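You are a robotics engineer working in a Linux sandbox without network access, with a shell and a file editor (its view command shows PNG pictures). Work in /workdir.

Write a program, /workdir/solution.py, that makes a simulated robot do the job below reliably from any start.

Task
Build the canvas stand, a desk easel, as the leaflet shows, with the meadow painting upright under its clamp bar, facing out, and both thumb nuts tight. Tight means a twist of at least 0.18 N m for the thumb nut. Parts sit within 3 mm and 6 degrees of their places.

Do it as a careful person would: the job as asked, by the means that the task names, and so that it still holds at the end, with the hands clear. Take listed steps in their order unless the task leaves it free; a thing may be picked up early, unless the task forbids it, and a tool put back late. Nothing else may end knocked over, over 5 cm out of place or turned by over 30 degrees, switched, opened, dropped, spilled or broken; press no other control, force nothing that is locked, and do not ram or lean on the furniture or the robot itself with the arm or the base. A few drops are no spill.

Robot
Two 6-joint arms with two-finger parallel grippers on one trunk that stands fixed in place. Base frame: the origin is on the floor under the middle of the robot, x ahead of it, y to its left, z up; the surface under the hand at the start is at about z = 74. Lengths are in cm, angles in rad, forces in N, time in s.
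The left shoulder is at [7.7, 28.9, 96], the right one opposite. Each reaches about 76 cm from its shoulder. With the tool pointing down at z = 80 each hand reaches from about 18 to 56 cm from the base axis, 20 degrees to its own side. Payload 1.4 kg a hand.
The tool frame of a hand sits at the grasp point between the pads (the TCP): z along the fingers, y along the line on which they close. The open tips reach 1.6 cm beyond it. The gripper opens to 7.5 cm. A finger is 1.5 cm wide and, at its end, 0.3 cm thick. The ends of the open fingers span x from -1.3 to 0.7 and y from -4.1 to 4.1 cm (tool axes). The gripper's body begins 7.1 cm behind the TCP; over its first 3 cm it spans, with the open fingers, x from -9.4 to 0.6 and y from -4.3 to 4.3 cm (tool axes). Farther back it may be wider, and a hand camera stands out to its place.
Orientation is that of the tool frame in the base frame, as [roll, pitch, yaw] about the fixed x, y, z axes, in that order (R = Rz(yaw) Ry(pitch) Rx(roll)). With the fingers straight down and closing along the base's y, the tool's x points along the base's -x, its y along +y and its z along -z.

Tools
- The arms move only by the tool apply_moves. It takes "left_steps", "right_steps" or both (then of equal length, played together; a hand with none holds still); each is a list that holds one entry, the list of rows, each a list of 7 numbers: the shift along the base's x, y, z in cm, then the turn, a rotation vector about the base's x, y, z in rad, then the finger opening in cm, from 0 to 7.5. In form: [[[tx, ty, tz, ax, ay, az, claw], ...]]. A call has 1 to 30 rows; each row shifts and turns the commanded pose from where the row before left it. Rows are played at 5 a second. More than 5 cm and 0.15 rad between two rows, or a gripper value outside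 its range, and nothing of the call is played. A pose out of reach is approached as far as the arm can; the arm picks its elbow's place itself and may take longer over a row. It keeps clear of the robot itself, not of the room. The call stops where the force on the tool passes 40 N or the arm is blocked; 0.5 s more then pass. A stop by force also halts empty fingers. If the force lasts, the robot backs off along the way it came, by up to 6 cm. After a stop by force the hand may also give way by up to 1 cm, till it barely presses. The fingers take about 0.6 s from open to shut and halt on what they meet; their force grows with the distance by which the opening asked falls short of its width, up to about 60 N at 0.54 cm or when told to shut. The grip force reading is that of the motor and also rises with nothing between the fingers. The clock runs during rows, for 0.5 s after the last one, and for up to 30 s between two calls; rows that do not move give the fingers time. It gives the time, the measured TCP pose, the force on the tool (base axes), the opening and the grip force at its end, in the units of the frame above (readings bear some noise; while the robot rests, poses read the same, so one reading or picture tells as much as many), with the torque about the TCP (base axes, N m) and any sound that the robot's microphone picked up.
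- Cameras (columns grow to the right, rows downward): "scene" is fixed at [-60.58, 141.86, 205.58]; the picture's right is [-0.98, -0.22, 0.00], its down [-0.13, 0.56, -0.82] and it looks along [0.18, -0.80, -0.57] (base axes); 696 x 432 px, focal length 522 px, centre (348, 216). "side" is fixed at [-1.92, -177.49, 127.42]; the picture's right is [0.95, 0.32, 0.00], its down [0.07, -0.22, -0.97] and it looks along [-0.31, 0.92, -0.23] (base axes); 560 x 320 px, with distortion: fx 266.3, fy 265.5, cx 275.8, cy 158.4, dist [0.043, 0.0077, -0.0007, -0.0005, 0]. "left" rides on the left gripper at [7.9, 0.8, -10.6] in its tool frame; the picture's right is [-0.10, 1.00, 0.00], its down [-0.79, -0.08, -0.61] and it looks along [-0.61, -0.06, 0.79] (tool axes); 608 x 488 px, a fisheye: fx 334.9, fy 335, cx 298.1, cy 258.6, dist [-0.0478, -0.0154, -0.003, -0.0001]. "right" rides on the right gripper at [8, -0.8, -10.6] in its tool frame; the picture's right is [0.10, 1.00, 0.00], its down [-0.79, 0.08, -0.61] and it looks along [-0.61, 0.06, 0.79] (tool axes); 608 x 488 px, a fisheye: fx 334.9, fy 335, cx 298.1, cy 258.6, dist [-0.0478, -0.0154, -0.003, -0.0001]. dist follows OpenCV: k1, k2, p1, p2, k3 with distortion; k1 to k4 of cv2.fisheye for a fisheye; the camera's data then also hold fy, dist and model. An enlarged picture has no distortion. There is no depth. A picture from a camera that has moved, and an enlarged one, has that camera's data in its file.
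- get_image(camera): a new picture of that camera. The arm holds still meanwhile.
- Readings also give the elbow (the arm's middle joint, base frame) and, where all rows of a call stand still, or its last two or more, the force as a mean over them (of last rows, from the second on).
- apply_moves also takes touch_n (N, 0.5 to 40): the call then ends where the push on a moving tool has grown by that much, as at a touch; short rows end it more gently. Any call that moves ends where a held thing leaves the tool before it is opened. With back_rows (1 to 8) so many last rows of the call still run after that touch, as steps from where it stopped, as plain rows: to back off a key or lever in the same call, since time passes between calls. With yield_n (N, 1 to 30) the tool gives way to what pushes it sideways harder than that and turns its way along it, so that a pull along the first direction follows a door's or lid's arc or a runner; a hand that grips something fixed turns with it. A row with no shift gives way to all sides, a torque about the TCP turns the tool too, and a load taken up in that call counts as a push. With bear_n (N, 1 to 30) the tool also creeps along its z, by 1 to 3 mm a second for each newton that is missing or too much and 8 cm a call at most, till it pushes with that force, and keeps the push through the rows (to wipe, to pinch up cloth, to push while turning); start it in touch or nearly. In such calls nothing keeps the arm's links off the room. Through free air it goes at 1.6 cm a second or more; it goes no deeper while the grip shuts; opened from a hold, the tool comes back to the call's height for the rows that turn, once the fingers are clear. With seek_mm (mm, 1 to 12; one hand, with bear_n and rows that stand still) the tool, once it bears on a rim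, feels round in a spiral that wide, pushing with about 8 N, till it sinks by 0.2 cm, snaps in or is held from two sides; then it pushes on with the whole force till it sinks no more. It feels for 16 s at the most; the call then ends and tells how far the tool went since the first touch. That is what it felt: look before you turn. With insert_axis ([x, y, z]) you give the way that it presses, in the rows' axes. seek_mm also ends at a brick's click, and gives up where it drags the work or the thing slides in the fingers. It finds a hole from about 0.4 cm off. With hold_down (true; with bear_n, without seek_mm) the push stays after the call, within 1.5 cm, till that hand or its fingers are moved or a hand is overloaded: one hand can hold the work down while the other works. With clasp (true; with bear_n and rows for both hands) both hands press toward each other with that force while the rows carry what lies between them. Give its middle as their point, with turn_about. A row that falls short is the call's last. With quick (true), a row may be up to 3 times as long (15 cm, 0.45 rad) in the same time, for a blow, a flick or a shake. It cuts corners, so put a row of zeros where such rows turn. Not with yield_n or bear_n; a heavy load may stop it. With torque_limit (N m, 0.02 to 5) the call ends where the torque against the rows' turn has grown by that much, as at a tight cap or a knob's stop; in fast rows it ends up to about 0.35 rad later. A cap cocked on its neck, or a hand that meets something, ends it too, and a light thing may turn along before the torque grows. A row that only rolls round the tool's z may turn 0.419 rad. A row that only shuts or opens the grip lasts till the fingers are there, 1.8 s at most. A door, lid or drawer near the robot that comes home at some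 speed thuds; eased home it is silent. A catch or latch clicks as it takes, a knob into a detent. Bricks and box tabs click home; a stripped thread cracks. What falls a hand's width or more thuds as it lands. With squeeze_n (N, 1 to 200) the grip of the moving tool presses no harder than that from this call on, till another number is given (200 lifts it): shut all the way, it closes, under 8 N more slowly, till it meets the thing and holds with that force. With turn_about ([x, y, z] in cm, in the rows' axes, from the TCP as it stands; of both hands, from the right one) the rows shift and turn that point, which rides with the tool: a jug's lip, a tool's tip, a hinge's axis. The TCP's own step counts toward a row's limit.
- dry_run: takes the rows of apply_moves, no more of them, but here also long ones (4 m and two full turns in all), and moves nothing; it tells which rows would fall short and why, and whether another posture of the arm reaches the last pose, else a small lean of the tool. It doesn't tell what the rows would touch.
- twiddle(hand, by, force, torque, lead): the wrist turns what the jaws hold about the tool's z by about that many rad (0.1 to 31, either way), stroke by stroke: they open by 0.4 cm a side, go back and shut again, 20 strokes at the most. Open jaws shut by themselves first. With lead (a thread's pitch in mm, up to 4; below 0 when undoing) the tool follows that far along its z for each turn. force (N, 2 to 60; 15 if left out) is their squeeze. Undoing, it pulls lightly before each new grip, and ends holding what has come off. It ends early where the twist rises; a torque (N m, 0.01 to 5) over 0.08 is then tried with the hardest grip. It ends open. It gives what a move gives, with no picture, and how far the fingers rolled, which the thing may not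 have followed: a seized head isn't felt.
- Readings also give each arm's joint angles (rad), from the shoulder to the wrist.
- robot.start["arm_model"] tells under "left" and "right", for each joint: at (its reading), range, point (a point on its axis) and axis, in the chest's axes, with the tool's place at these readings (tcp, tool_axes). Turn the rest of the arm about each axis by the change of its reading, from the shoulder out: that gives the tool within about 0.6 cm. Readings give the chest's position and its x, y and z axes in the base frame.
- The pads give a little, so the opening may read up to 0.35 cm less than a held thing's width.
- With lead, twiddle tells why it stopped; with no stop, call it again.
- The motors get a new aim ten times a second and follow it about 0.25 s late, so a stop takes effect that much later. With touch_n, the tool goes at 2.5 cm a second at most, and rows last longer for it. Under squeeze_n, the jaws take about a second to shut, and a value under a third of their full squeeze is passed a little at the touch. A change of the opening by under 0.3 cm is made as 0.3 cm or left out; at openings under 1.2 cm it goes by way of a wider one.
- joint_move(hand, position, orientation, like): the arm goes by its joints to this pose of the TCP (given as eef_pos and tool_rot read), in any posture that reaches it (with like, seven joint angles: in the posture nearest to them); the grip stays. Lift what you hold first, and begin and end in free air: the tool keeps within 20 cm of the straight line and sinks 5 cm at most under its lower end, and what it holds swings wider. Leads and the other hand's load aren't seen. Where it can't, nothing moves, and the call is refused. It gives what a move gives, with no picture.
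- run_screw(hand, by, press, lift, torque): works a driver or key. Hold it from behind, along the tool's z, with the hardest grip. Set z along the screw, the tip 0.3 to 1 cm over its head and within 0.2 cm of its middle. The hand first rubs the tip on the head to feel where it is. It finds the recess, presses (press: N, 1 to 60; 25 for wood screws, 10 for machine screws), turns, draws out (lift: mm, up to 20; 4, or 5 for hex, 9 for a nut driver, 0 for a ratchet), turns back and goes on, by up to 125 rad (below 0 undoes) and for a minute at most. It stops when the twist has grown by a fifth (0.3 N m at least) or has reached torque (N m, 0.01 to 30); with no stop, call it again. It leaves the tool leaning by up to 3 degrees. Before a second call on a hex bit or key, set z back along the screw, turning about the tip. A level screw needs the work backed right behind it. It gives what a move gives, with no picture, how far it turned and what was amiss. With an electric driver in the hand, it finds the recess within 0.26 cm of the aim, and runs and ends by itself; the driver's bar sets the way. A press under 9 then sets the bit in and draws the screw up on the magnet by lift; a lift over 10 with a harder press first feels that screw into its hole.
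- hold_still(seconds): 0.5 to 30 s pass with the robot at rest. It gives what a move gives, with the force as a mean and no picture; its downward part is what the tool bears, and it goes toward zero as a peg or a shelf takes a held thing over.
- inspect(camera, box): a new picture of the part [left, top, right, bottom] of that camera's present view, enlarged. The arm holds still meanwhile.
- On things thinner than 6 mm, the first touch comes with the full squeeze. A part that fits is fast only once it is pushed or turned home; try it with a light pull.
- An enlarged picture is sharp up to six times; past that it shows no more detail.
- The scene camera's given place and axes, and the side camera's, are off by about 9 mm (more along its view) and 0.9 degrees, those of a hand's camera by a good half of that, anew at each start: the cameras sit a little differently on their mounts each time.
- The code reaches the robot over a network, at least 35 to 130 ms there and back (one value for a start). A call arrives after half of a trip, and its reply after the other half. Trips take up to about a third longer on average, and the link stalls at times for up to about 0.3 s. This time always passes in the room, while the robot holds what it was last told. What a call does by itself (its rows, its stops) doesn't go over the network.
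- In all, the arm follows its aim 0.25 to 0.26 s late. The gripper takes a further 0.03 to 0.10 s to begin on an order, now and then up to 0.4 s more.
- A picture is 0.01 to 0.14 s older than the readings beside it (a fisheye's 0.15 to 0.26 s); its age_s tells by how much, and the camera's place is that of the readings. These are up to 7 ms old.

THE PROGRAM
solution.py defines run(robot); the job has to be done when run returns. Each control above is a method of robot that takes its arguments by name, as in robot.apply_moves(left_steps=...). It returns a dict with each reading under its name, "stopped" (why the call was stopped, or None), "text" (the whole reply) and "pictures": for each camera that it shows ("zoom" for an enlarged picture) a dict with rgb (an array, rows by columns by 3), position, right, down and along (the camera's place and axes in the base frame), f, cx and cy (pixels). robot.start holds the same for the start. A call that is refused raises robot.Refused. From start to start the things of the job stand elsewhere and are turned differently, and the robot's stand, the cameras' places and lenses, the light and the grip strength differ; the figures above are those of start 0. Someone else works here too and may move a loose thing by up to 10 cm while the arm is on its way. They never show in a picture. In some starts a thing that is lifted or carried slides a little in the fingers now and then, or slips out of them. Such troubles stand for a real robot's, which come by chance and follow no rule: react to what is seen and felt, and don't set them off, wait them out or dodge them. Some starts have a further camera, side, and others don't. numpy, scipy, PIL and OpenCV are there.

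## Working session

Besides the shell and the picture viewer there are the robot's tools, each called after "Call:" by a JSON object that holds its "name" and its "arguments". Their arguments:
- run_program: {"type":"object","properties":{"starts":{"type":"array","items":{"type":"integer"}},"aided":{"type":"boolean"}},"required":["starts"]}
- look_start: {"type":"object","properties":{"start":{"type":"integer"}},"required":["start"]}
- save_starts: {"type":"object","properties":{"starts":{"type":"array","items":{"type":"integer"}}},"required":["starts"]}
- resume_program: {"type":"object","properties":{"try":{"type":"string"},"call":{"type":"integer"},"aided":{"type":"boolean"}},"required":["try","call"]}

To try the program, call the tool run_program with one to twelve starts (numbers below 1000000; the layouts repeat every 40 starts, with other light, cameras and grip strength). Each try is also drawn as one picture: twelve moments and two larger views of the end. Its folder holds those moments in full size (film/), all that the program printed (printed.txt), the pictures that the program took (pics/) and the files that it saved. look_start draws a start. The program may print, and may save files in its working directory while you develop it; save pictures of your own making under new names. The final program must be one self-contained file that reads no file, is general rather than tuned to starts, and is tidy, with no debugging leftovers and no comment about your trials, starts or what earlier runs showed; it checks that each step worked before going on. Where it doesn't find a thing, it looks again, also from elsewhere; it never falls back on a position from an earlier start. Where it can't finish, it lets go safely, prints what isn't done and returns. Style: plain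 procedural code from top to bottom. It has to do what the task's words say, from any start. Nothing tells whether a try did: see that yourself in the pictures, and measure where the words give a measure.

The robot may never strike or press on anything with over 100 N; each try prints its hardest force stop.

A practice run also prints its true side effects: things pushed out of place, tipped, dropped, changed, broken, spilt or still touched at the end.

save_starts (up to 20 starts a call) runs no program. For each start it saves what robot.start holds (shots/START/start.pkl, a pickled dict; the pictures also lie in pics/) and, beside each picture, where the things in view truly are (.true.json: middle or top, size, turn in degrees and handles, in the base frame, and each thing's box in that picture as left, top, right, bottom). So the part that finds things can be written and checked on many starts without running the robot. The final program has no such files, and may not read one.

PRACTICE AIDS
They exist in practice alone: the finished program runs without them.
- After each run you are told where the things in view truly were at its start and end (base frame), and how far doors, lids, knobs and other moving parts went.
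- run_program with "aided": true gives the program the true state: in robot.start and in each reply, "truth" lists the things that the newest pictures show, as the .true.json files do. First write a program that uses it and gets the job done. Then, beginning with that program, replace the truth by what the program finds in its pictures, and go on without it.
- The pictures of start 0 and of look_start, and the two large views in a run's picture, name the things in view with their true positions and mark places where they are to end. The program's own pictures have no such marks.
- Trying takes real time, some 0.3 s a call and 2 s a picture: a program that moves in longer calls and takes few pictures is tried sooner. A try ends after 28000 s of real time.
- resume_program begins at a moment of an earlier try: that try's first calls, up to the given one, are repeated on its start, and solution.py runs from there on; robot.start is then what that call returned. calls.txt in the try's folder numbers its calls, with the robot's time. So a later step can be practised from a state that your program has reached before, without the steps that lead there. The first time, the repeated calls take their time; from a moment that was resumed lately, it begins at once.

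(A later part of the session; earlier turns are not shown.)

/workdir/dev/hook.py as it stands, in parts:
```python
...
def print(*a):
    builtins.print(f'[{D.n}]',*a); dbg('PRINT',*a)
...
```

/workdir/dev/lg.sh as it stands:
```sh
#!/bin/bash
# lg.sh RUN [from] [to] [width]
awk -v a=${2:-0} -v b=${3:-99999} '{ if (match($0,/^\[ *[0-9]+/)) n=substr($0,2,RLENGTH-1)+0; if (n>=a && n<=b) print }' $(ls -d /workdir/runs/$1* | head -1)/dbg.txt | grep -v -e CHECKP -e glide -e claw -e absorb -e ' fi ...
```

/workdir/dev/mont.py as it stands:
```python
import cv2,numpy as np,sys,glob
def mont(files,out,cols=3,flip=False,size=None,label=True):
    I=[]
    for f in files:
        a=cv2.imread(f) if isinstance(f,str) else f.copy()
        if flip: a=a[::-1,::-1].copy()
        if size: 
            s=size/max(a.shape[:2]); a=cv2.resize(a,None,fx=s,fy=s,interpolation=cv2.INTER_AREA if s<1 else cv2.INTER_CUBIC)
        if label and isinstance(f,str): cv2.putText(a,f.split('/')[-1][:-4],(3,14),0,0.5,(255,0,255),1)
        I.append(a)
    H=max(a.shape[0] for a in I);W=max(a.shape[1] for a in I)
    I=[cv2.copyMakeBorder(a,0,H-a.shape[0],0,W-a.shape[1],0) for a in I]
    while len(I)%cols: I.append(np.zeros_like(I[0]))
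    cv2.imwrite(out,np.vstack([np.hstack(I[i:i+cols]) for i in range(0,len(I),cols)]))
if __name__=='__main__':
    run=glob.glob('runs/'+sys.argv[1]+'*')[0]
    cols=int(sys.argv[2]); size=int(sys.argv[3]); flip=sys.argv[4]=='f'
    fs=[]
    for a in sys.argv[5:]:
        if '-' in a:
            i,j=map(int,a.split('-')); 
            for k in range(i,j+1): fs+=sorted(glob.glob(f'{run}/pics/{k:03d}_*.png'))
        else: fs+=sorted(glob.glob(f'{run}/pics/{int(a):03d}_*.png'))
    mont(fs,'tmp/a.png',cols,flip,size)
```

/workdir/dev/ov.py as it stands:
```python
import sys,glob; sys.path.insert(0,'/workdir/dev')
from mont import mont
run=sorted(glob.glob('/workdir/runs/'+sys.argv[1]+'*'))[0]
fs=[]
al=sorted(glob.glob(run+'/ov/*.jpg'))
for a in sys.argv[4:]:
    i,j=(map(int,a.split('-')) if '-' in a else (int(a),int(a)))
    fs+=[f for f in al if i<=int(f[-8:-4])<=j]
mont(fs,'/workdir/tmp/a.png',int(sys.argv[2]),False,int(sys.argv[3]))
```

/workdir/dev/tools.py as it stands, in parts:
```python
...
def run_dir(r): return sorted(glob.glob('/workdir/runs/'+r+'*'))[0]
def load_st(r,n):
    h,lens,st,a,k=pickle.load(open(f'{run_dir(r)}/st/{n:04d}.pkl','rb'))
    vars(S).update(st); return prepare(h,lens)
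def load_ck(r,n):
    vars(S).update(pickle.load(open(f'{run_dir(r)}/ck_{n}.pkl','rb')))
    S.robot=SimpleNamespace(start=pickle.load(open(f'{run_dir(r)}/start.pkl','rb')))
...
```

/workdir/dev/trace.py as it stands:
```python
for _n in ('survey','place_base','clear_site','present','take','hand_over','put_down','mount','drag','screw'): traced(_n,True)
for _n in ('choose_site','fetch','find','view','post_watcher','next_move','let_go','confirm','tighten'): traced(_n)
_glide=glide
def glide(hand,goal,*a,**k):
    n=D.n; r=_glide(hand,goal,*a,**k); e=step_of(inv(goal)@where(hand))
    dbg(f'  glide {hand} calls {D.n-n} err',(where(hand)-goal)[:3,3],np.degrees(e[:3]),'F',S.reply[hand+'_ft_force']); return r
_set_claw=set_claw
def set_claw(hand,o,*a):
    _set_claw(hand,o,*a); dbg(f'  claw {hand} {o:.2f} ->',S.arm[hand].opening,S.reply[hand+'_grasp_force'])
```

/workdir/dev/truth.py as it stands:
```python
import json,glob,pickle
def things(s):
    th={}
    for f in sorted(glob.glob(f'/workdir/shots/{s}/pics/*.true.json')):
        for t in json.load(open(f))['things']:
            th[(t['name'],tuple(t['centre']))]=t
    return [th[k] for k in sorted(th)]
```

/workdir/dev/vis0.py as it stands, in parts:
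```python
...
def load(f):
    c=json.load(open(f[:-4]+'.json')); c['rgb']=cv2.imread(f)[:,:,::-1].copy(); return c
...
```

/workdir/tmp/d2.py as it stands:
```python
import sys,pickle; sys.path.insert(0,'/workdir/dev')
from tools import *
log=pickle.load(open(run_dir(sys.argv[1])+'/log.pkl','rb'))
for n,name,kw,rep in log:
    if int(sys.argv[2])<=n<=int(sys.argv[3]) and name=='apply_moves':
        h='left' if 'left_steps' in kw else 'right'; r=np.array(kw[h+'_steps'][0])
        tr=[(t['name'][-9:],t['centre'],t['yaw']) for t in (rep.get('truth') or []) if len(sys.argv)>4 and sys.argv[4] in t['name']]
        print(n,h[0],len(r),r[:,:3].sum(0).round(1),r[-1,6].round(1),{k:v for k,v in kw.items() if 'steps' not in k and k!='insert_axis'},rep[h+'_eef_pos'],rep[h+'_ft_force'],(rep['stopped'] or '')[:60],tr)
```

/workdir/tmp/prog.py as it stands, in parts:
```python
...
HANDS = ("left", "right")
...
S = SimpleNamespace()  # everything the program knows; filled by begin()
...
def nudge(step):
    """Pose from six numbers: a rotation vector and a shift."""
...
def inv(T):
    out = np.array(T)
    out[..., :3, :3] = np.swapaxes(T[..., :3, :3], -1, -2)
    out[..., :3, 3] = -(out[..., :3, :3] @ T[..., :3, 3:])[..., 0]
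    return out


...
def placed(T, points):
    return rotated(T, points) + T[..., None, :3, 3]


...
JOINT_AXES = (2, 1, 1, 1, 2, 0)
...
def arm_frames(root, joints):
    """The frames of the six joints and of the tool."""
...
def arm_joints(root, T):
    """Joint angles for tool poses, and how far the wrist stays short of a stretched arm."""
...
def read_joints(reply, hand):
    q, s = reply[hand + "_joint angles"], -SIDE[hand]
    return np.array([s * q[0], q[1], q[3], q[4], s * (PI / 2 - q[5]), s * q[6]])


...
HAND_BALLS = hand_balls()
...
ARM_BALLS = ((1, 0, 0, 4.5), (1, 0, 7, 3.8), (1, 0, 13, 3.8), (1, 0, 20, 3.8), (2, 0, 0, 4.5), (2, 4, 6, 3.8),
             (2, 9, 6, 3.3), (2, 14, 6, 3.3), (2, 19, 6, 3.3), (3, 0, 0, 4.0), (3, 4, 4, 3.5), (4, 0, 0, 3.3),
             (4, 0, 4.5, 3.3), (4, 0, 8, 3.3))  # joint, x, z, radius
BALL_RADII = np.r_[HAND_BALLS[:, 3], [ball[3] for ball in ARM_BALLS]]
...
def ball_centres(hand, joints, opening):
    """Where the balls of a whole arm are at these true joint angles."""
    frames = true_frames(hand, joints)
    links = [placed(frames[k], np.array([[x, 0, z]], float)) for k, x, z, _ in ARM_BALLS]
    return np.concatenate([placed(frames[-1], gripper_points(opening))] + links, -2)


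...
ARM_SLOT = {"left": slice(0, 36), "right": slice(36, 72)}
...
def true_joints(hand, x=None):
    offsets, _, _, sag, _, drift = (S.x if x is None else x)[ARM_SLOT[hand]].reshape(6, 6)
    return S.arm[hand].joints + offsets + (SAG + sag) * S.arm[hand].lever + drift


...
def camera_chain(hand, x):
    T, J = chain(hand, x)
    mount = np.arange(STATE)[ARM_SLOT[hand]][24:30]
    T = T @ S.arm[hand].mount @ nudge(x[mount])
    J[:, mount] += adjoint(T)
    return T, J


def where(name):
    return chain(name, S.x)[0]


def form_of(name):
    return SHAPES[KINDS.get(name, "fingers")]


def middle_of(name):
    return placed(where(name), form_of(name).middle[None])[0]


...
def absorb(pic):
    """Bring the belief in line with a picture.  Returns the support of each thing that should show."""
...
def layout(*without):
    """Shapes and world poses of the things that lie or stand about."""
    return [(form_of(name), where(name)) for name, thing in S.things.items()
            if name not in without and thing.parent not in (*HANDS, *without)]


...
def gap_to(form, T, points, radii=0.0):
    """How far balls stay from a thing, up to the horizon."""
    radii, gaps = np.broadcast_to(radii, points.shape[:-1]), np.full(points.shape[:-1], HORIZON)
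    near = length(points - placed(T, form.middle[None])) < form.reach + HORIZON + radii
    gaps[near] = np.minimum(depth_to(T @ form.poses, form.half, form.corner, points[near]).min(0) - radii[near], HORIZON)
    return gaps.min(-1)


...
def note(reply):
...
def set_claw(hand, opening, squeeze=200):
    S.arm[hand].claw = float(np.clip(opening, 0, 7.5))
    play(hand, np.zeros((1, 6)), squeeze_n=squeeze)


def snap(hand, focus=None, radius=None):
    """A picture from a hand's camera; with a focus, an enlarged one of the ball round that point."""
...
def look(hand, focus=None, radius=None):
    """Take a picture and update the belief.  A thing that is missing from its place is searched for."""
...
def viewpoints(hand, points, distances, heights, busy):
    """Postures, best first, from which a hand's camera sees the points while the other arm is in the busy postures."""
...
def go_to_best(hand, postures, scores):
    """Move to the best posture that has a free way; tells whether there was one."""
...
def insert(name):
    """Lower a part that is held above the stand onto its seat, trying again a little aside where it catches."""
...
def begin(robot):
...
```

```bash
cd /workdir; python3 - <<'E'
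import sys; sys.path.insert(0,'dev')
from tools import *
log={n:rep for n,name,kw,rep in pickle.load(open('runs/024_start6/log.pkl','rb'))}
load_st('024_start6',390)
for n in (389,392,393,394,444,446,447,463,464,557,558,559,570,573,597,600,602):
    if 'right_joint angles' not in log[n]: continue
    note(log[n]); c=ball_centres('right',true_joints('right'),0)
    g=np.array([min(gap_to(f,T,c[k][None,None],BALL_RADII[k])[0] for f,T in layout('clamp bar')) for k in range(90,104)])
    print(n,g.round(1),[l[:50] for l in log[n]['text'].split('\n') if 'leant' in l])
E
bash dev/lg.sh 024_start16 470 730 | grep -v -e line_up -e '   sink' | cut -c1-130 | head -60
```

```text
389 [4.  4.  4.  3.5 2.4 4.  4.  4.  4.  4.  4.  4.  4.  4. ] []
392 [4.  4.  4.  2.6 1.1 4.  4.  4.  4.  4.  4.  4.  4.  4. ] []
393 [4.  4.  4.  2.4 0.8 4.  4.  4.  4.  4.  4.  4.  4.  4. ] ['the right forearm leant on something, up to 8 N']
394 [4.  4.  4.  4.  3.2 4.  4.  3.2 4.  4.  4.  4.  4.  4. ] ['the right forearm leant on something, up to 6 N']
444 [4.  4.  4.  2.6 1.1 4.  4.  4.  4.  4.  4.  4.  4.  4. ] []
446 [4.  4.  4.  2.4 0.8 4.  4.  4.  4.  4.  4.  4.  4.  4. ] []
447 [4.  4.  4.  4.  4.  4.  4.  1.9 2.5 2.9 4.  4.  4.  4. ] []
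463 [4.  4.  4.  3.4 2.3 4.  4.  4.  4.  4.  4.  4.  4.  4. ] []
464 [4.  4.  4.  4.  4.  4.  4.  1.9 2.5 2.9 4.  4.  4.  4. ] []
557 [4.  4.  4.  2.7 1.3 4.  4.  4.  4.  4.  4.  4.  4.  4. ] []
558 [4.  4.  4.  2.6 1.2 4.  4.  4.  4.  4.  4.  4.  4.  4. ] ['the right upper arm leant on something, up to 20 N']
559 [4.  4.  4.  4.  4.  4.  4.  1.6 1.7 2.  4.  4.  4.  4. ] ['the right upper arm leant on something, up to 20 N']
570 [4.  4.  4.  4.  3.6 4.  4.  4.  4.  4.  4.  4.  4.  4. ] ['the right upper arm leant on something, up to 9 N']
573 [4.  4.  4.  3.6 2.6 4.  4.  4.  4.  4.  4.  4.  4.  4. ] ['the right upper arm leant on something, up to 4 N']
597 [4.  4.  4.  4.  3.7 4.  4.  4.  4.  4.  4.  4.  4.  4. ] ['the right upper arm leant on something, up to 6 N']
600 [4.  4.  4.  3.5 2.4 4.  4.  4.  4.  4.  4.  4.  4.  4. ] ['the right upper arm leant on something, up to 6 N']
602 [4.  4.  4.  3.4 2.2 4.  4.  4.  4.  4.  4.  4.  4.  4. ] ['the right upper arm leant on something, up to 10 N']
[ 473  813.4] < drag head rail  20.4s
[ 473  813.4] > view 
[ 476  818.4] < view   5.2s
[ 476  818.4] > view 
[ 479  823.9] < view   4.8s
[ 479  823.9] > drag head rail
[ 493  853.5] < drag head rail  19.5s
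[ 493  853.5] > view 
[ 496  861.0] < view   6.2s
[ 496  861.0] > view 
[ 499  867.2] < view   5.0s
[ 499  867.2] > drag head rail
[ 513  897.0] < drag head rail  26.5s
[ 513  897.0] > view 
[ 516  905.2] < view   5.4s
[ 516  905.2] > drag head rail
[ 530  936.1] < drag head rail  21.6s
[ 530  936.1] > view 
[ 533  941.8] < view   4.5s
[ 533  941.8] > drag head rail
[ 547  970.7] < drag head rail  19.9s
[ 547  970.7] < mount head rail TROUBLE no suitable grip was found for the head rail
[ 547  970.7] PRINT Setback: no suitable grip was found for the head rail.
[ 547  970.7] > mount head rail
[ 547  970.7] > view 
[ 550  977.9] < view   5.2s
[ 550  977.9] > view 
[ 553  985.8] < view   7.1s
[ 553  985.8] > view 
[ 556  993.1] < view   5.6s
[ 556  993.1] > view 
[ 559 1000.9] < view   5.1s
[ 559 1000.9] > drag head rail
[ 574 1032.5] < drag head rail  22.6s
[ 574 1032.5] > view 
[ 577 1040.6] < view   6.1s
[ 577 1040.6] > view 
[ 580 1046.1] < view   4.0s
[ 580 1046.1] > drag head rail
[ 594 1075.2] < drag head rail  22.5s
[ 594 1075.2] > view 
[ 597 1084.3] < view   6.5s
[ 597 1084.3] > drag head rail
[ 610 1112.7] < drag head rail  25.5s
[ 610 1112.7] > view 
[ 613 1118.9] < view   5.7s
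[ 613 1118.9] > drag head rail
[ 627 1149.3] < drag head rail  23.5s
[ 627 1149.3] > drag head rail
[ 640 1181.2] < drag head rail  26.2s
[ 640 1181.2] > take right head rail 219
[ 655 1204.6] < mount head rail TROUBLE the fingers did not close on the head rail
[ 655 1204.6] PRINT Setback: the fingers did not close on the head rail.
[ 656 1208.2] > mount head rail
[ 656 1208.2] > take right head rail 230
[ 668 1221.5] < mount head rail TROUBLE the fingers did not close on the head rail
[ 668 1221.5] PRINT Setback: the fingers did not close on the head rail.
[ 669 1225.2] > mount head rail
[ 669 1225.2] > take right head rail 219
[ 681 1238.8] < mount head rail TROUBLE the fingers did not close on the head rail
```

```bash
cd /workdir; awk '{ if (match($0,/^\[ *[0-9]+/)) n=substr($0,2,RLENGTH-1)+0; if (n>=640 && n<=668) print }' runs/024_start16/dbg.txt | grep -v -e find -e CHECKP| cut -c1-170; python3 - <<'E'
import pickle
for n,name,kw,rep in pickle.load(open('runs/024_start16/log.pkl','rb')):
    if n>380 and rep.get('truth'):
        th=rep['truth']['things'] if isinstance(rep['truth'],dict) else rep['truth']
        for t in th:
            if t['name']=='head rail':
                k=(t['centre'],t['yaw'])
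                if k!=globals().get('last'): print(n,k)
                last=k
E
python3 dev/ov.py 024_start16 3 500 640-668
```

```text
[ 640 1181.2] absorb right  leaflet=0.90/0.19 base=0.60/0.08 rest=0.64/0.13 nut 2=0.87/0.14 head rail=0.95/1.77 0.3s
[ 640 1181.2]   discover cup [0.36 0.  ] cup:(-0.4,-1.0,-0.1)
[ 640 1181.2] < drag head rail  26.2s
[ 640 1181.2] > take right head rail 219
[ 641 1183.3]   claw right 4.20 -> 4.22 0.2
[ 644 1191.7] absorb right  leaflet=0.86/0.27 base=0.63/0.15 nut 1=0.89/0.18 nut 2=0.73/0.23 head rail=0.95/0.23 0.2s
[ 644 1191.7]   discover cup [0.33 0.  ] cup:(-0.4,-1.0,-0.1)
[ 647 1196.1]   glide right calls 3 err [-0.04  0.11  0.06] [-0.3   0.23 -0.4 ] F [-4.0, -0.5, 1.2]
[ 648 1196.1] absorb right  leaflet=0.50/0.26 base=0.62/0.06 nut 1=0.78/0.10 nut 2=0.79/0.15 head rail=0.95/0.12 0.2s
[ 648 1196.1]   discover cup [0.29 0.  ] cup:(-0.4,-1.0,-0.1)
[ 651 1200.1]   glide right calls 3 err [ 0.1  -0.06  0.55] [-0.02  0.78  0.45] F [2.5, -6.1, 17.7]
[ 652 1201.2]   claw right 0.00 -> 0.0 44.9
[ 653 1203.2]   claw right 4.20 -> 4.22 0.1
[ 654 1204.6]   glide right calls 1 err [-0.32  0.18 -2.24] [-0.24 -1.69 -0.93] F [4.7, 1.1, -1.8]
[ 655 1204.6] absorb right  leaflet=0.83/0.24 base=0.59/0.16 nut 1=0.87/0.16 nut 2=0.72/0.20 head rail=0.97/0.23 0.2s
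[ 655 1204.6]   discover cup [0.31 0.  ] cup:(-0.4,-1.0,-0.1)
[ 655 1204.6] < take right head rail 219 TROUBLE the fingers did not close on the head rail
[ 655 1204.6] < fetch head rail TROUBLE the fingers did not close on the head rail
[ 655 1204.6] < present head rail TROUBLE the fingers did not close on the head rail
[ 655 1204.6] < mount head rail TROUBLE the fingers did not close on the head rail
[ 655 1204.6] PRINT Setback: the fingers did not close on the head rail.
[ 656 1208.2] > mount head rail
[ 656 1208.2] > present head rail
[ 656 1208.2] > fetch head rail
[ 656 1208.2] > take right head rail 230
[ 657 1209.1]   claw right 4.20 -> 4.26 0.0
[ 659 1210.1] absorb right  leaflet=0.87/0.24 base=0.61/0.10 nut 1=0.87/0.13 nut 2=0.74/0.17 head rail=0.97/0.16 0.2s
[ 659 1210.1]   discover cup [0.37 0.  ] cup:(-0.4,-1.0,-0.1)
[ 660 1213.5]   glide right calls 1 err [0.09 0.1  0.04] [-0.08  0.43 -0.31] F [3.1, -1.2, 3.0]
[ 661 1213.5] absorb right  leaflet=0.83/0.19 base=0.62/0.03 nut 1=0.79/0.07 nut 2=0.77/0.11 head rail=0.96/0.08 0.2s
[ 661 1213.5]   discover cup [0.28 0.  ] cup:(-0.4,-1.0,-0.1)
[ 664 1217.4]   glide right calls 3 err [ 0.13 -0.12  0.28] [0.03 0.16 0.75] F [-7.6, -8.1, 19.4]
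[ 665 1218.4]   claw right 0.00 -> 0.0 45.4
[ 666 1220.2]   claw right 4.20 -> 4.14 0.0
[ 667 1221.5]   glide right calls 1 err [-0.61  0.61 -2.37] [ 0.71 -1.11  0.16] F [-0.2, 0.1, 0.5]
[ 668 1221.5] absorb right  leaflet=0.83/0.16 base=0.63/0.11 nut 1=0.87/0.12 nut 2=0.73/0.14 head rail=0.97/0.15 0.2s
[ 668 1221.5]   discover cup [0.32 0.  ] cup:(-0.4,-1.0,-0.1)
[ 668 1221.5] < take right head rail 230 TROUBLE the fingers did not close on the head rail
[ 668 1221.5] < fetch head rail TROUBLE the fingers did not close on the head rail
[ 668 1221.5] < present head rail TROUBLE the fingers did not close on the head rail
[ 668 1221.5] < mount head rail TROUBLE the fingers did not close on the head rail
[ 668 1221.5] PRINT Setback: the fingers did not close on the head rail.
381 ([73.9, -34.8, 74.6], 79.0)
412 ([74.0, -34.8, 74.6], 79.0)
450 ([73.9, -34.6, 74.6], 79.0)
466 ([74.0, -34.6, 74.6], 79.0)
467 ([73.9, -34.5, 74.6], 79.0)
487 ([74.0, -34.5, 74.6], 79.0)
507 ([74.0, -34.4, 74.6], 79.0)
541 ([74.0, -34.3, 74.6], 79.0)
604 ([74.0, -34.2, 74.6], 79.0)
620 ([74.1, -34.2, 74.6], 79.0)
621 ([68.6, -19.3, 74.6], 79.0)
622 ([68.3, -18.7, 74.6], 79.0)
623 ([66.8, -17.9, 74.6], 80.0)
624 ([65.5, -18.0, 74.6], 88.0)
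634 ([65.6, -17.9, 74.6], 88.0)
635 ([59.5, -4.5, 74.6], 87.0)
636 ([59.3, -4.5, 74.6], 87.0)
637 ([59.4, -4.5, 74.6], 87.0)
```

View /workdir/tmp/a.png

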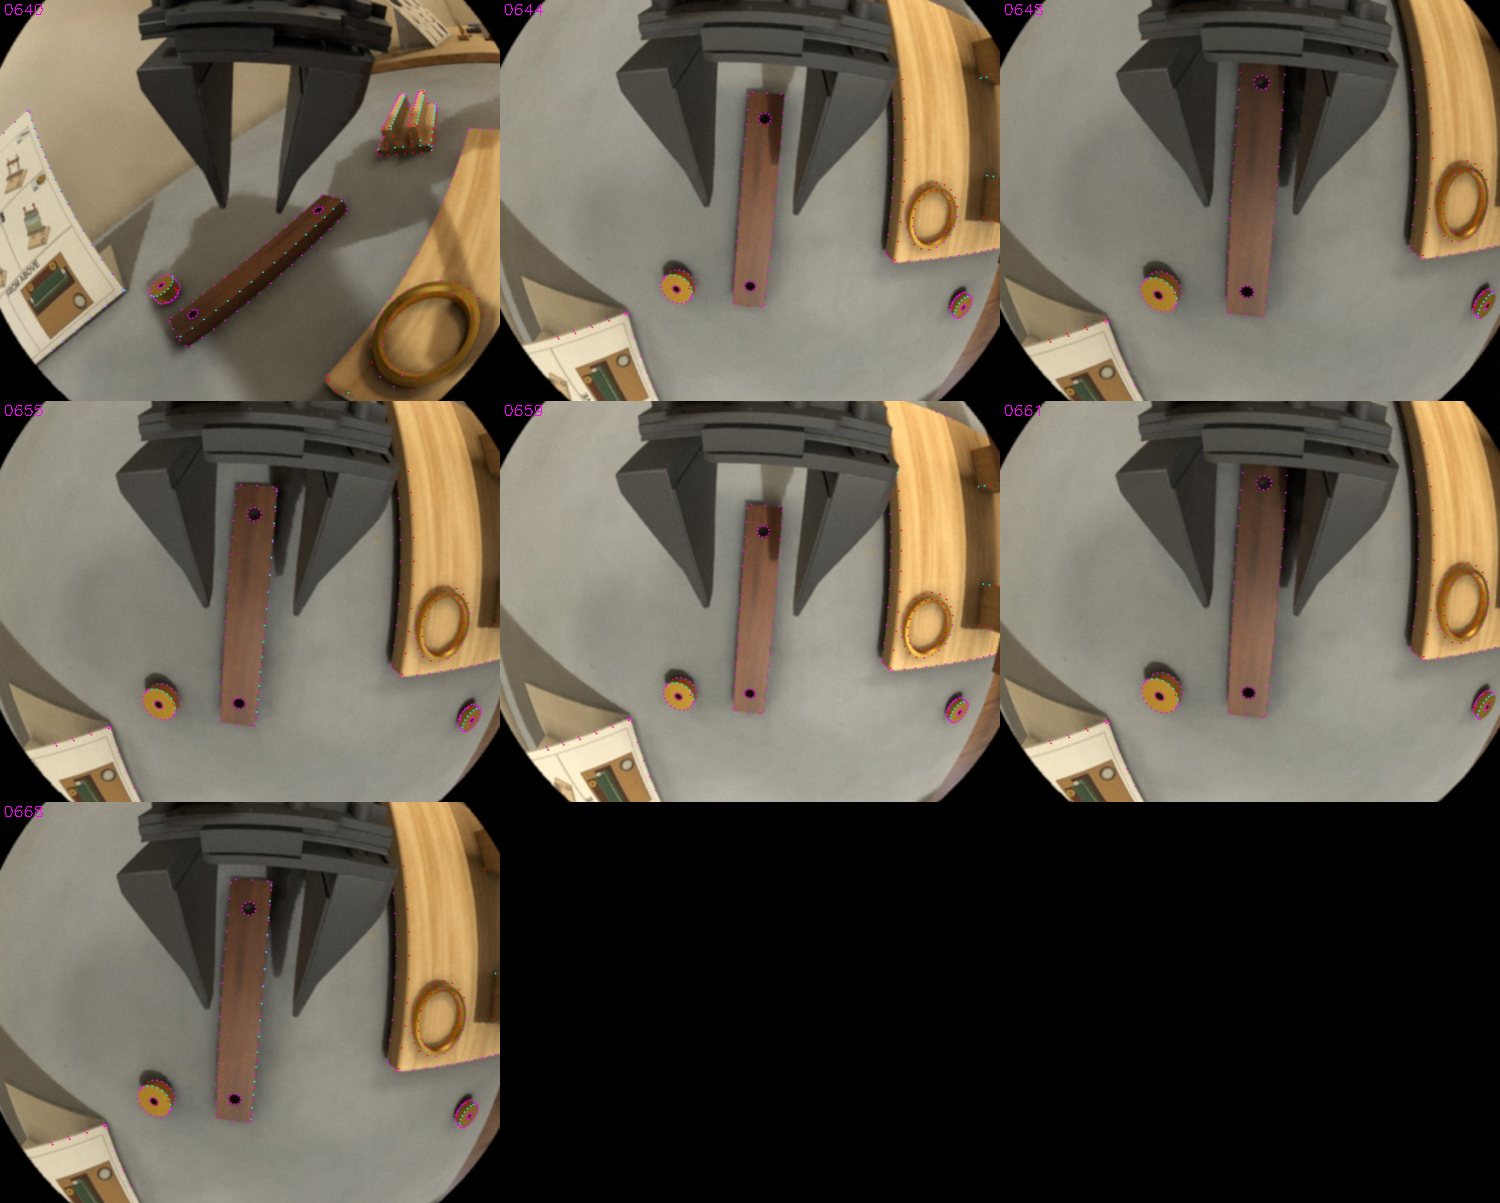

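```bash
cd /workdir; python3 tmp/d2.py 024_start16 462 473 "head rail" | cut -c1-170; python3 tmp/d2.py 024_start16 613 654 "head rail" | cut -c1-170
```

```text
463 r 1 [0. 0. 0.] 0.0 {'squeeze_n': 200} [73.11, -36.4, 80.35] [-4.1, -0.2, 0.4]  [('head rail', [73.9, -34.6, 74.6], 79.0)]
464 r 10 [-0.1  0.2 -4.1] 0.0 {} [72.9, -36.03, 76.21] [-4.6, 0.0, 2.1]  [('head rail', [73.9, -34.6, 74.6], 79.0)]
465 r 2 [ 0.2 -0.3  0.2] 0.0 {} [73.18, -36.38, 76.43] [-4.3, 0.0, 0.8]  [('head rail', [73.9, -34.6, 74.6], 79.0)]
466 r 8 [0. 0. 0.] 0.0 {'bear_n': 2} [73.77, -36.4, 76.05] [-1.2, 0.7, 4.1]  [('head rail', [74.0, -34.6, 74.6], 79.0)]
467 r 30 [-7.1 19.3  0.1] 0.0 {'bear_n': 2} [67.7, -18.75, 74.62] [0.3, -5.5, 6.1]  [('head rail', [73.9, -34.5, 74.6], 79.0)]
468 r 5 [-0.5  1.3  0. ] 0.0 {'bear_n': 2} [67.23, -17.41, 74.65] [4.0, -4.9, 5.3]  [('head rail', [73.9, -34.5, 74.6], 79.0)]
469 r 4 [-1.   1.6  0. ] 0.0 {'bear_n': 2} [66.29, -15.56, 74.67] [3.8, -4.0, 5.2]  [('head rail', [73.9, -34.5, 74.6], 79.0)]
470 r 9 [-0.  -0.   5.5] 0.0 {} [64.65, -14.23, 77.76] [2.9, 0.6, -1.7]  [('head rail', [73.9, -34.5, 74.6], 79.0)]
471 r 3 [-0.  -0.   2.4] 0.0 {} [64.53, -14.31, 80.07] [1.6, 1.0, -1.0]  [('head rail', [73.9, -34.5, 74.6], 79.0)]
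472 r 1 [0. 0. 0.] 2.5 {'squeeze_n': 200} [64.49, -14.33, 80.14] [-1.3, -0.2, -0.4]  [('head rail', [73.9, -34.5, 74.6], 79.0)]
614 r 1 [0. 0. 0.] 2.5 {'squeeze_n': 200} [52.92, -32.89, 99.51] [0.9, 0.5, -1.0]  [('head rail', [74.0, -34.2, 74.6], 79.0)]
615 r 13 [ 21.    1.1 -19.6] 2.5 {} [73.76, -31.62, 80.16] [-5.5, -0.2, 0.2]  [('head rail', [74.0, -34.2, 74.6], 79.0)]
617 r 1 [0. 0. 0.] 0.0 {'squeeze_n': 200} [73.85, -31.62, 80.23] [-0.9, 0.8, 1.1]  [('head rail', [74.0, -34.2, 74.6], 79.0)]
618 r 10 [ 0.1 -0.1 -3.8] 0.0 {} [73.79, -31.88, 76.53] [0.8, 0.6, 0.4]  [('head rail', [74.0, -34.2, 74.6], 79.0)]
619 r 2 [ 0.1  0.2 -0.1] 0.0 {} [73.94, -31.67, 76.32] [-5.5, -0.5, 1.7]  [('head rail', [74.0, -34.2, 74.6], 79.0)]
620 r 8 [0. 0. 0.] 0.0 {'bear_n': 2} [74.56, -31.7, 76.06] [-2.7, -0.3, 3.7]  [('head rail', [74.1, -34.2, 74.6], 79.0)]
621 r 30 [-7.9 19.   0.1] 0.0 {'bear_n': 2} [68.51, -12.97, 75.58] [1.0, -2.0, 5.6]  [('head rail', [68.6, -19.3, 74.6], 79.0)]
622 r 4 [-0.2  0.6  0. ] 0.0 {'bear_n': 2} [68.23, -12.39, 75.62] [2.2, -1.6, 5.0]  [('head rail', [68.3, -18.7, 74.6], 79.0)]
623 r 9 [-1.7  0.3 -0. ] 0.0 {'bear_n': 2} [66.61, -11.69, 75.56] [4.1, -0.5, 5.5]  [('head rail', [66.8, -17.9, 74.6], 80.0)]
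624 r 9 [-0.  -0.   5.5] 0.0 {} [64.32, -11.87, 77.94] [0.9, 0.6, -1.4]  [('head rail', [65.5, -18.0, 74.6], 88.0)]
625 r 4 [-0.  -0.   3.1] 0.0 {} [64.28, -11.96, 80.98] [-1.7, 0.0, -0.9]  [('head rail', [65.5, -18.0, 74.6], 88.0)]
626 r 1 [0. 0. 0.] 2.5 {'squeeze_n': 200} [64.17, -11.94, 80.96] [3.9, 1.4, -0.5]  [('head rail', [65.5, -18.0, 74.6], 88.0)]
628 r 1 [0. 0. 0.] 2.5 {'squeeze_n': 200} [64.16, -11.94, 80.98] [1.9, 1.7, -1.4]  [('head rail', [65.5, -18.0, 74.6], 88.0)]
629 r 23 [ 1.  -6.7 -0.5] 2.5 {} [65.41, -18.47, 80.88] [-3.5, -0.6, -0.1]  [('head rail', [65.5, -18.0, 74.6], 88.0)]
631 r 1 [0. 0. 0.] 0.0 {'squeeze_n': 200} [65.43, -18.47, 80.84] [-4.5, -0.7, 0.7]  [('head rail', [65.5, -18.0, 74.6], 88.0)]
632 r 10 [-0.2 -0.2 -4.2] 0.0 {} [65.03, -18.85, 76.78] [-0.4, 0.0, 1.7]  [('head rail', [65.5, -18.0, 74.6], 88.0)]
633 r 2 [ 0.2  0.1 -0.1] 0.0 {} [65.12, -18.67, 76.5] [-3.9, 0.7, 0.4]  [('head rail', [65.5, -18.0, 74.6], 88.0)]
634 r 8 [0. 0. 0.] 0.0 {'bear_n': 2} [65.7, -18.47, 76.33] [0.0, -0.5, 5.2]  [('head rail', [65.6, -17.9, 74.6], 88.0)]
635 r 27 [-8.1 14.   0.1] 0.0 {'bear_n': 2} [59.22, -4.31, 76.19] [0.1, -1.6, 5.7]  [('head rail', [59.5, -4.5, 74.6], 87.0)]
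636 r 9 [-1.6 -0.2 -0. ] 0.0 {'bear_n': 2} [57.88, -4.13, 76.17] [3.4, -0.7, 4.5]  [('head rail', [59.3, -4.5, 74.6], 87.0)]
637 r 9 [-0.  -0.   5.5] 0.0 {} [55.61, -4.87, 79.61] [0.4, 0.6, -2.5]  [('head rail', [59.4, -4.5, 74.6], 87.0)]
638 r 3 [-0.  -0.   2.1] 0.0 {} [55.54, -4.97, 81.67] [-0.3, 0.1, -1.4]  [('head rail', [59.4, -4.5, 74.6], 87.0)]
639 r 1 [0. 0. 0.] 2.5 {'squeeze_n': 200} [55.52, -4.92, 81.68] [0.4, -0.1, -1.3]  [('head rail', [59.4, -4.5, 74.6], 87.0)]
641 r 1 [0. 0. 0.] 4.2 {'squeeze_n': 200} [55.52, -4.96, 81.73] [2.3, 1.8, -1.9]  [('head rail', [59.4, -4.5, 74.6], 87.0)]
642 l 20 [-32.   35.6   9.5] 7.5 {} [23.15, 40.51, 106.18] [0.3, 1.7, 0.9]  [('head rail', [59.4, -4.5, 74.6], 87.0)]
643 r 16 [ 4.  -2.  -1.2] 4.2 {} [59.57, -6.77, 80.67] [-4.7, -0.7, 0.5]  [('head rail', [59.4, -4.5, 74.6], 87.0)]
645 r 4 [ 0.   1.5 -3.8] 4.2 {} [59.7, -5.27, 76.94] [-5.7, -1.4, -0.3]  [('head rail', [59.4, -4.5, 74.6], 87.0)]
646 r 2 [-0.2  0.1 -0.1] 4.2 {} [59.65, -5.23, 76.9] [4.8, -0.4, 2.2]  [('head rail', [59.4, -4.5, 74.6], 87.0)]
647 r 2 [-0.1  0.1 -0.1] 4.2 {} [59.48, -5.02, 76.97] [-4.0, -0.5, 1.2]  [('head rail', [59.4, -4.5, 74.6], 87.0)]
649 r 2 [ 0.   0.3 -0.8] 4.2 {} [59.53, -4.88, 76.74] [-1.9, -2.3, 8.3]  [('head rail', [59.4, -4.5, 74.6], 87.0)]
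650 r 2 [-0.   0.2 -0.5] 4.2 {} [59.62, -4.76, 76.63] [3.3, -4.4, 11.8]  [('head rail', [59.4, -4.5, 74.6], 87.0)]
651 r 2 [-0.1 -0.  -0.5] 4.2 {} [59.57, -4.78, 76.68] [2.5, -6.1, 17.7]  [('head rail', [59.4, -4.5, 74.6], 87.0)]
652 r 1 [0. 0. 0.] 0.0 {'squeeze_n': 200} [59.56, -4.59, 76.76] [-7.0, -5.0, 16.5]  [('head rail', [59.4, -4.5, 74.6], 87.0)]
653 r 1 [0. 0. 0.] 4.2 {'squeeze_n': 200} [59.64, -4.66, 77.25] [3.2, 0.7, 1.4]  [('head rail', [59.4, -4.5, 74.6], 87.0)]
654 r 4 [-0.2 -2.2  3.5] 4.2 {} [59.05, -6.67, 78.45] [4.7, 1.1, -1.8]  [('head rail', [59.4, -4.5, 74.6], 87.0)]
```

```bash
cd /workdir; cat > tmp/g2.py <<'E'
import sys; sys.path.insert(0,'dev')
from tools import *
log={n:rep for n,name,kw,rep in pickle.load(open('runs/024_start16/log.pkl','rb'))}
pic=load_st('024_start16',648); G.absorb(pic)
for n in (647,649,650,651):
    note(log[n]); h='right'; c=ball_centres(h,true_joints(h),4.2); T=where(h)
    fl=c[:,2]-BALL_RADII-74
    print(n,'tool z',T[:3,2].round(2),'tool x',T[:3,0].round(2),'tips',fl[:6].min().round(2),'lowest',[(int(k),fl[k].round(2)) for k in np.argsort(fl)[:3]],'body',fl[60:90].min().round(2), 'links',fl[90:].min().round(1))
    for nm in S.things:
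        g=np.array([gap_to(form_of(nm),where(nm),c[k][None,None],BALL_RADII[k])[0] for k in range(len(c))])
        if g.min()<2.5: print('    ',nm,g.min().round(2),g.argmin(),HAND_BALLS[g.argmin()] if g.argmin()<90 else ARM_BALLS[g.argmin()-90])
    print('    F',log[n]['right_ft_force'],'M',log[n]['right_wrist_torque'])
E
python3 tmp/g2.py
cat > tmp/g3.py <<'E'
import sys; sys.path.insert(0,'dev')
from tools import *
R=[]
for r in ('024_start16','024_start8','024_start14','023_start15','024_start17'):
    L=pickle.load(open(f'runs/{r}/log.pkl','rb')); st=pickle.load(open(f'runs/{r}/start.pkl','rb')); G.begin(SimpleNamespace(start=st))
    cmd={h:arm_frames(S.arm[h].root,S.arm[h].joints)[-1] for h in HANDS}; ok={h:True for h in HANDS}
    for n,name,kw,rep in L:
        if name!='apply_moves': continue
        h='left' if 'left_steps' in kw else 'right'
        if rep['stopped'] or 'bear_n' in kw or 'out of reach' in rep['text']: ok[h]=False
        for row in kw[h+'_steps'][0]:
            T=cmd[h].copy(); T[:3,:3]=nudge(np.r_[row[3:6],0,0,0])[:3,:3]@T[:3,:3]; T[:3,3]+=row[:3]; cmd[h]=T
        if not ok[h]: continue
        q=read_joints(rep,h); qc=arm_joints(S.arm[h].root,cmd[h])[0]; fr=arm_frames(S.arm[h].root,q)
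        F,M=np.array(rep[h+'_ft_force']),np.array(rep[h+'_wrist_torque'])
        tau=[fr[k][:3,a]@(M+np.cross(fr[-1][:3,3]-fr[k][:3,3],F)/100) for k,a in enumerate(JOINT_AXES)]
        R.append(np.r_[q-qc,tau])
R=np.array(R); print(len(R))
for k in range(6):
    A=np.c_[R[:,6+k],np.ones(len(R))]; c=np.linalg.lstsq(A,R[:,k],rcond=None)[0]
    print(k,'kp',round(1/c[0],1),'off',round(c[1],4),'res',np.std(R[:,k]-A@c).round(4),'tau pct',np.percentile(R[:,6+k],[2,20,50,80,98]).round(2))
E
python3 tmp/g3.py
```

```text
647 tool z [ 0.04  0.71 -0.71] tool x [0.04 0.71 0.71] tips 1.05 lowest [(0, np.float64(1.05)), (1, np.float64(1.08)), (52, np.float64(1.3))] body 1.63 links 8.3
     clamp bar 2.15 94 (2, 0, 0, 4.5)
     upright 1 1.88 94 (2, 0, 0, 4.5)
     head rail 0.87 0 [-1.03 -0.17  1.42  0.17 -1.  ]
    F [-4.0, -0.5, 1.2] M [0.0, 0.01, 0.01]
649 tool z [ 0.04  0.71 -0.71] tool x [0.05 0.71 0.71] tips 0.78 lowest [(1, np.float64(0.78)), (0, np.float64(0.81)), (53, np.float64(1.04))] body 1.37 links 8.1
     clamp bar 1.68 94 (2, 0, 0, 4.5)
     upright 1 1.75 94 (2, 0, 0, 4.5)
     head rail 0.89 0 [-1.03 -0.17  1.42  0.17 -1.  ]
    F [-1.9, -2.3, 8.3] M [-0.85, 0.07, -0.05]
650 tool z [ 0.04  0.7  -0.71] tool x [0.04 0.71 0.7 ] tips 0.74 lowest [(1, np.float64(0.74)), (0, np.float64(0.77)), (7, np.float64(1.02))] body 1.4 links 8.1
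     painting 2.25 94 (2, 0, 0, 4.5)
     clamp bar 1.38 94 (2, 0, 0, 4.5)
     upright 1 1.63 94 (2, 0, 0, 4.5)
     head rail 0.82 0 [-1.03 -0.17  1.42  0.17 -1.  ]
    F [3.3, -4.4, 11.8] M [-1.46, 0.43, 0.19]
651 tool z [ 0.04  0.71 -0.7 ] tool x [0.05 0.7  0.72] tips 0.83 lowest [(1, np.float64(0.83)), (0, np.float64(0.86)), (53, np.float64(0.98))] body 1.28 links 7.9
     painting 2.47 94 (2, 0, 0, 4.5)
     clamp bar 1.62 94 (2, 0, 0, 4.5)
     upright 1 1.74 94 (2, 0, 0, 4.5)
     head rail 0.81 0 [-1.03 -0.17  1.42  0.17 -1.  ]
    F [2.5, -6.1, 17.7] M [-2.06, 0.57, 0.22]
1262
0 kp -54393.8 off -0.0012 res 0.0035 tau pct [-0.7  -0.25 -0.01  0.23  0.72]
1 kp 509.9 off -0.0009 res 0.0064 tau pct [-2.02 -0.42 -0.06  0.35  1.57]
2 kp 2012.7 off 0.0029 res 0.0114 tau pct [-1.62 -0.62 -0.06  0.65  1.59]
3 kp 252.5 off 0.0019 res 0.0135 tau pct [-1.09 -0.35 -0.    0.4   1.17]
4 kp 86.7 off 0.0004 res 0.0066 tau pct [-0.27 -0.11  0.    0.1   0.41]
5 kp 49.7 off -0.0007 res 0.0064 tau pct [-0.16 -0.06  0.    0.07  0.22]
```

```bash
cd /workdir; python3 - <<'E'
import sys; sys.path.insert(0,'dev')
from tools import *
log={n:rep for n,name,kw,rep in pickle.load(open('runs/024_start16/log.pkl','rb'))}
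pic=load_st('024_start16',648); G.absorb(pic)
for nm in S.things: print(nm,middle_of(nm).round(1))
for n in (32,640,649):
    print(n,[(t['name'],t['centre'],t['yaw']) for t in log[n]['truth'] if t['name'] in ('canvas rest','easel base','thumb nut','small brush cup')])
note(log[649]); print(where('right')[:3,3], placed(where('right'),np.array([[-9.4,4.3,-7.1],[-9.4,-4.3,-7.1],[-1.3,2,1.6],[0.6,2,1.6]])))
print(S.x[ARM_SLOT['right']].reshape(6,6))
E
ls runs/024_start16/film | head -20
```

```text
leaflet [77.2 26.8 87.3]
base [ 40.1 -13.1  77.4]
painting [ 37.9 -13.3  88.5]
rest [ 57.2 -28.3  75.4]
ledge [ 38.4 -13.1  81.6]
clamp bar [ 35.5 -13.3  95.1]
upright 1 [ 35.8 -19.2  88.1]
upright 2 [35.6 -7.2 88. ]
back rail [ 35.6 -13.1  89.5]
cup [57.4 30.5 76. ]
nut 1 [37.7  4.1 74.7]
nut 2 [64.7  1.2 74.6]
head rail [58.6 -5.7 74.6]
32 [('easel base', [52.2, 2.3, 77.2], 87.0), ('small brush cup', [57.8, 31.5, 76.1], -152.0), ('thumb nut', [65.4, 2.4, 74.7], -15.0), ('thumb nut', [38.3, 5.1, 74.7], -61.0), ('canvas rest', [58.5, -27.0, 75.4], -77.0)]
640 [('easel base', [41.0, -12.1, 77.2], 91.0), ('small brush cup', [57.8, 31.5, 76.1], -152.0), ('thumb nut', [65.4, 2.4, 74.7], -15.0), ('thumb nut', [38.3, 5.1, 74.7], -61.0), ('canvas rest', [58.2, -27.0, 75.4], -77.0)]
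649 [('easel base', [41.0, -12.1, 77.2], 91.0), ('small brush cup', [57.8, 31.5, 76.1], -152.0), ('thumb nut', [65.4, 2.4, 74.7], -15.0), ('thumb nut', [38.3, 5.1, 74.7], -61.0), ('canvas rest', [58.2, -27.0, 75.4], -77.0)]
[58.598 -6.232 76.698] [[ 62.188 -18.134  75.046]
 [ 53.603 -17.626  75.114]
 [ 60.591  -6.139  74.631]
 [ 60.681  -4.798  75.974]]
[[-0.006  0.004  0.003 -0.023 -0.001  0.005]
 [-0.002 -0.011 -0.001 -1.469 -0.861  0.226]
 [ 0.002  0.002  0.001  0.063  0.     0.02 ]
 [ 0.     0.    -0.     0.     0.001  0.001]
 [ 0.003 -0.006 -0.004  0.009 -0.406  0.393]
 [-0.001 -0.    -0.     0.    -0.     0.002]]
00_0s.png
01_53s.png
02_108s.png
03_158s.png
04_221s.png
05_313s.png
06_438s.png
07_600s.png
08_828s.png
09_971s.png
10_1142s.png
11_1300s.png
```

```bash
cd /workdir; cat dev/build.sh; cat > dev/mkck.py <<'E'
# mkck.py RUN ST CALL : make a checkpoint at CALL from the picture state ST
import sys; sys.path.insert(0,'/workdir/dev')
from tools import *
r,a,b=sys.argv[1],int(sys.argv[2]),int(sys.argv[3])
cks=sorted(int(f.split('ck_')[1][:-4]) for f in glob.glob(run_dir(r)+'/ck_*'))
load_ck(r,max(c for c in cks if c<=a)); G.absorb(load_st(r,a))
for n,name,kw,rep in pickle.load(open(run_dir(r)+'/log.pkl','rb')):
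    if a<n<=b and name=='apply_moves':
        note(rep); h='left' if 'left_steps' in kw else 'right'; S.arm[h].claw=kw[h+'_steps'][0][-1][6]
pickle.dump({k:v for k,v in vars(S).items() if k!='robot'},open(f'{run_dir(r)}/ck_{b}.pkl','wb'))
E
python3 dev/mkck.py 024_start16 648 650
cat > tmp/exp_touch.py <<'E'
def _run(robot):
    begin(robot)
    T=where('right'); pts=placed(T,np.array([[-9.4,4.3,-7.1],[-9.4,-4.3,-7.1],[-1.3,2,1.6],[-1.3,-2,1.6],[-5,3,-3],[-5,-3,-3]]))
    pts[:,2]=75
    set_claw('left',7.5)
    for k in range(3):
        post,eyes,sc=viewpoints('left',pts,(15,34),(0.05,0.5),true_joints('right')[None])
        go_to_best('left',post,sc+S.random.uniform(0,.3,len(sc)))
        pic=look('left')
        im=cv2.resize(pic.lens['rgb'][:,:,::-1],None,fx=2,fy=2); cv2.imwrite(f'v{k}.png',im[::-1,::-1])
        z=snap('left',pts.mean(0),11); im=z.lens['rgb'][:,:,::-1].copy()
        c=placed(inv(camera_chain('left',S.x)[0])@where('right'),np.array([[-9.4,4.3,-7.1],[-9.4,-4.3,-7.1],[-1.3,2.1,1.6],[-1.3,-2.1,1.6],[.6,2.1,1.6],[.6,-2.1,1.6]]))
        cv2.imwrite(f'z{k}.png',im[::-1,::-1])
E
bash dev/build.sh tmp/exp_touch.py 024_start16 650
```

```text
#!/bin/bash
# build.sh [extra.py] [RUN CALL]
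cd /workdir && cat $(LC_ALL=C ls src/[0-9]*.py) > tmp/prog.py && cat tmp/prog.py dev/hook.py dev/trace.py > solution.py
[ -n "$1" ] && [ "$1" != "-" ] && cat "$1" >> solution.py
[ -n "$2" ] && echo "RESUME=('$(basename $(ls -d runs/$2*))',$3)" >> solution.py
python3 -m py_compile solution.py
```

Call:
{"name": "resume_program", "arguments": {"try": "024_start16", "call": 650, "aided": true}}

```text
start 16: the program ran to its end; ended at 1212 s after 10 calls; force stops 0; side effects: none; picture: runs/026_start16/film.png
truly, at the start (base frame, cm): easel base middle [52.2, 2.3, 77.2], turned 87.0 degrees; easel upright middle [54.6, 17.2, 74.6], turned -94.0 degrees; easel upright middle [48.8, 22.9, 74.6], turned -89.0 degrees; easel ledge middle [42.7, 39.2, 75.0], turned 89.0 degrees; back rail middle [50.3, -22.2, 74.9], turned -94.0 degrees; clamp bar middle [44.1, -36.3, 75.0], turned 0.0 degrees; head rail middle [73.9, -34.8, 74.6], turned 79.0 degrees; poppy meadow painting middle [58.5, -27.0, 81.3], turned -77.0 degrees; small brush cup middle [57.8, 31.5, 76.1], turned -152.0 degrees; thumb nut middle [65.4, 2.4, 74.7], turned -15.0 degrees; thumb nut middle [38.3, 5.1, 74.7], turned -61.0 degrees
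truly, at the end (base frame, cm): easel base middle [41.0, -12.1, 77.2], turned 91.0 degrees; easel upright middle [36.5, -6.0, 88.0], turned -89.0 degrees; easel upright middle [36.8, -18.0, 88.0], turned -89.0 degrees; easel ledge middle [39.3, -12.0, 81.5], turned 91.0 degrees; back rail middle [36.3, -12.0, 89.3], turned -89.0 degrees; clamp bar middle [36.4, -11.8, 94.9], turned 91.0 degrees; head rail middle [59.4, -4.5, 74.6], turned 87.0 degrees; poppy meadow painting middle [38.7, -12.1, 88.3], turned 91.0 degrees; small brush cup middle [57.8, 31.5, 76.1], turned -152.0 degrees; thumb nut middle [65.4, 2.4, 74.7], turned -15.0 degrees; thumb nut middle [38.3, 5.1, 74.7], turned -61.0 degrees; canvas rest middle [58.2, -27.0, 75.4], turned -77.0 degrees; leaflet middle [79.6, 28.1, 87.3], turned -87.0 degrees
calls 660 clock 1210.7 real 839
```

```bash
cd /workdir; cat dev/mont.py; python3 - <<'E'
import sys; sys.path.insert(0,'dev')
from mont import mont
mont([f'runs/026_start16/{a}{k}.png' for a in 'z' for k in range(3)],'/workdir/tmp/b.png',3,False,600)
E
```

```text
import cv2,numpy as np,sys,glob
def mont(files,out,cols=3,flip=False,size=None,label=True):
    I=[]
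    for f in files:
        a=cv2.imread(f) if isinstance(f,str) else f.copy()
        if flip: a=a[::-1,::-1].copy()
        if size: 
            s=size/max(a.shape[:2]); a=cv2.resize(a,None,fx=s,fy=s,interpolation=cv2.INTER_AREA if s<1 else cv2.INTER_CUBIC)
        if label and isinstance(f,str): cv2.putText(a,f.split('/')[-1][:-4],(3,14),0,0.5,(255,0,255),1)
        I.append(a)
    H=max(a.shape[0] for a in I);W=max(a.shape[1] for a in I)
    I=[cv2.copyMakeBorder(a,0,H-a.shape[0],0,W-a.shape[1],0) for a in I]
    while len(I)%cols: I.append(np.zeros_like(I[0]))
    cv2.imwrite(out,np.vstack([np.hstack(I[i:i+cols]) for i in range(0,len(I),cols)]))
if __name__=='__main__':
    run=glob.glob('runs/'+sys.argv[1]+'*')[0]
    cols=int(sys.argv[2]); size=int(sys.argv[3]); flip=sys.argv[4]=='f'
    fs=[]
    for a in sys.argv[5:]:
        if '-' in a:
            i,j=map(int,a.split('-')); 
            for k in range(i,j+1): fs+=sorted(glob.glob(f'{run}/pics/{k:03d}_*.png'))
        else: fs+=sorted(glob.glob(f'{run}/pics/{int(a):03d}_*.png'))
    mont(fs,'tmp/a.png',cols,flip,size)
```

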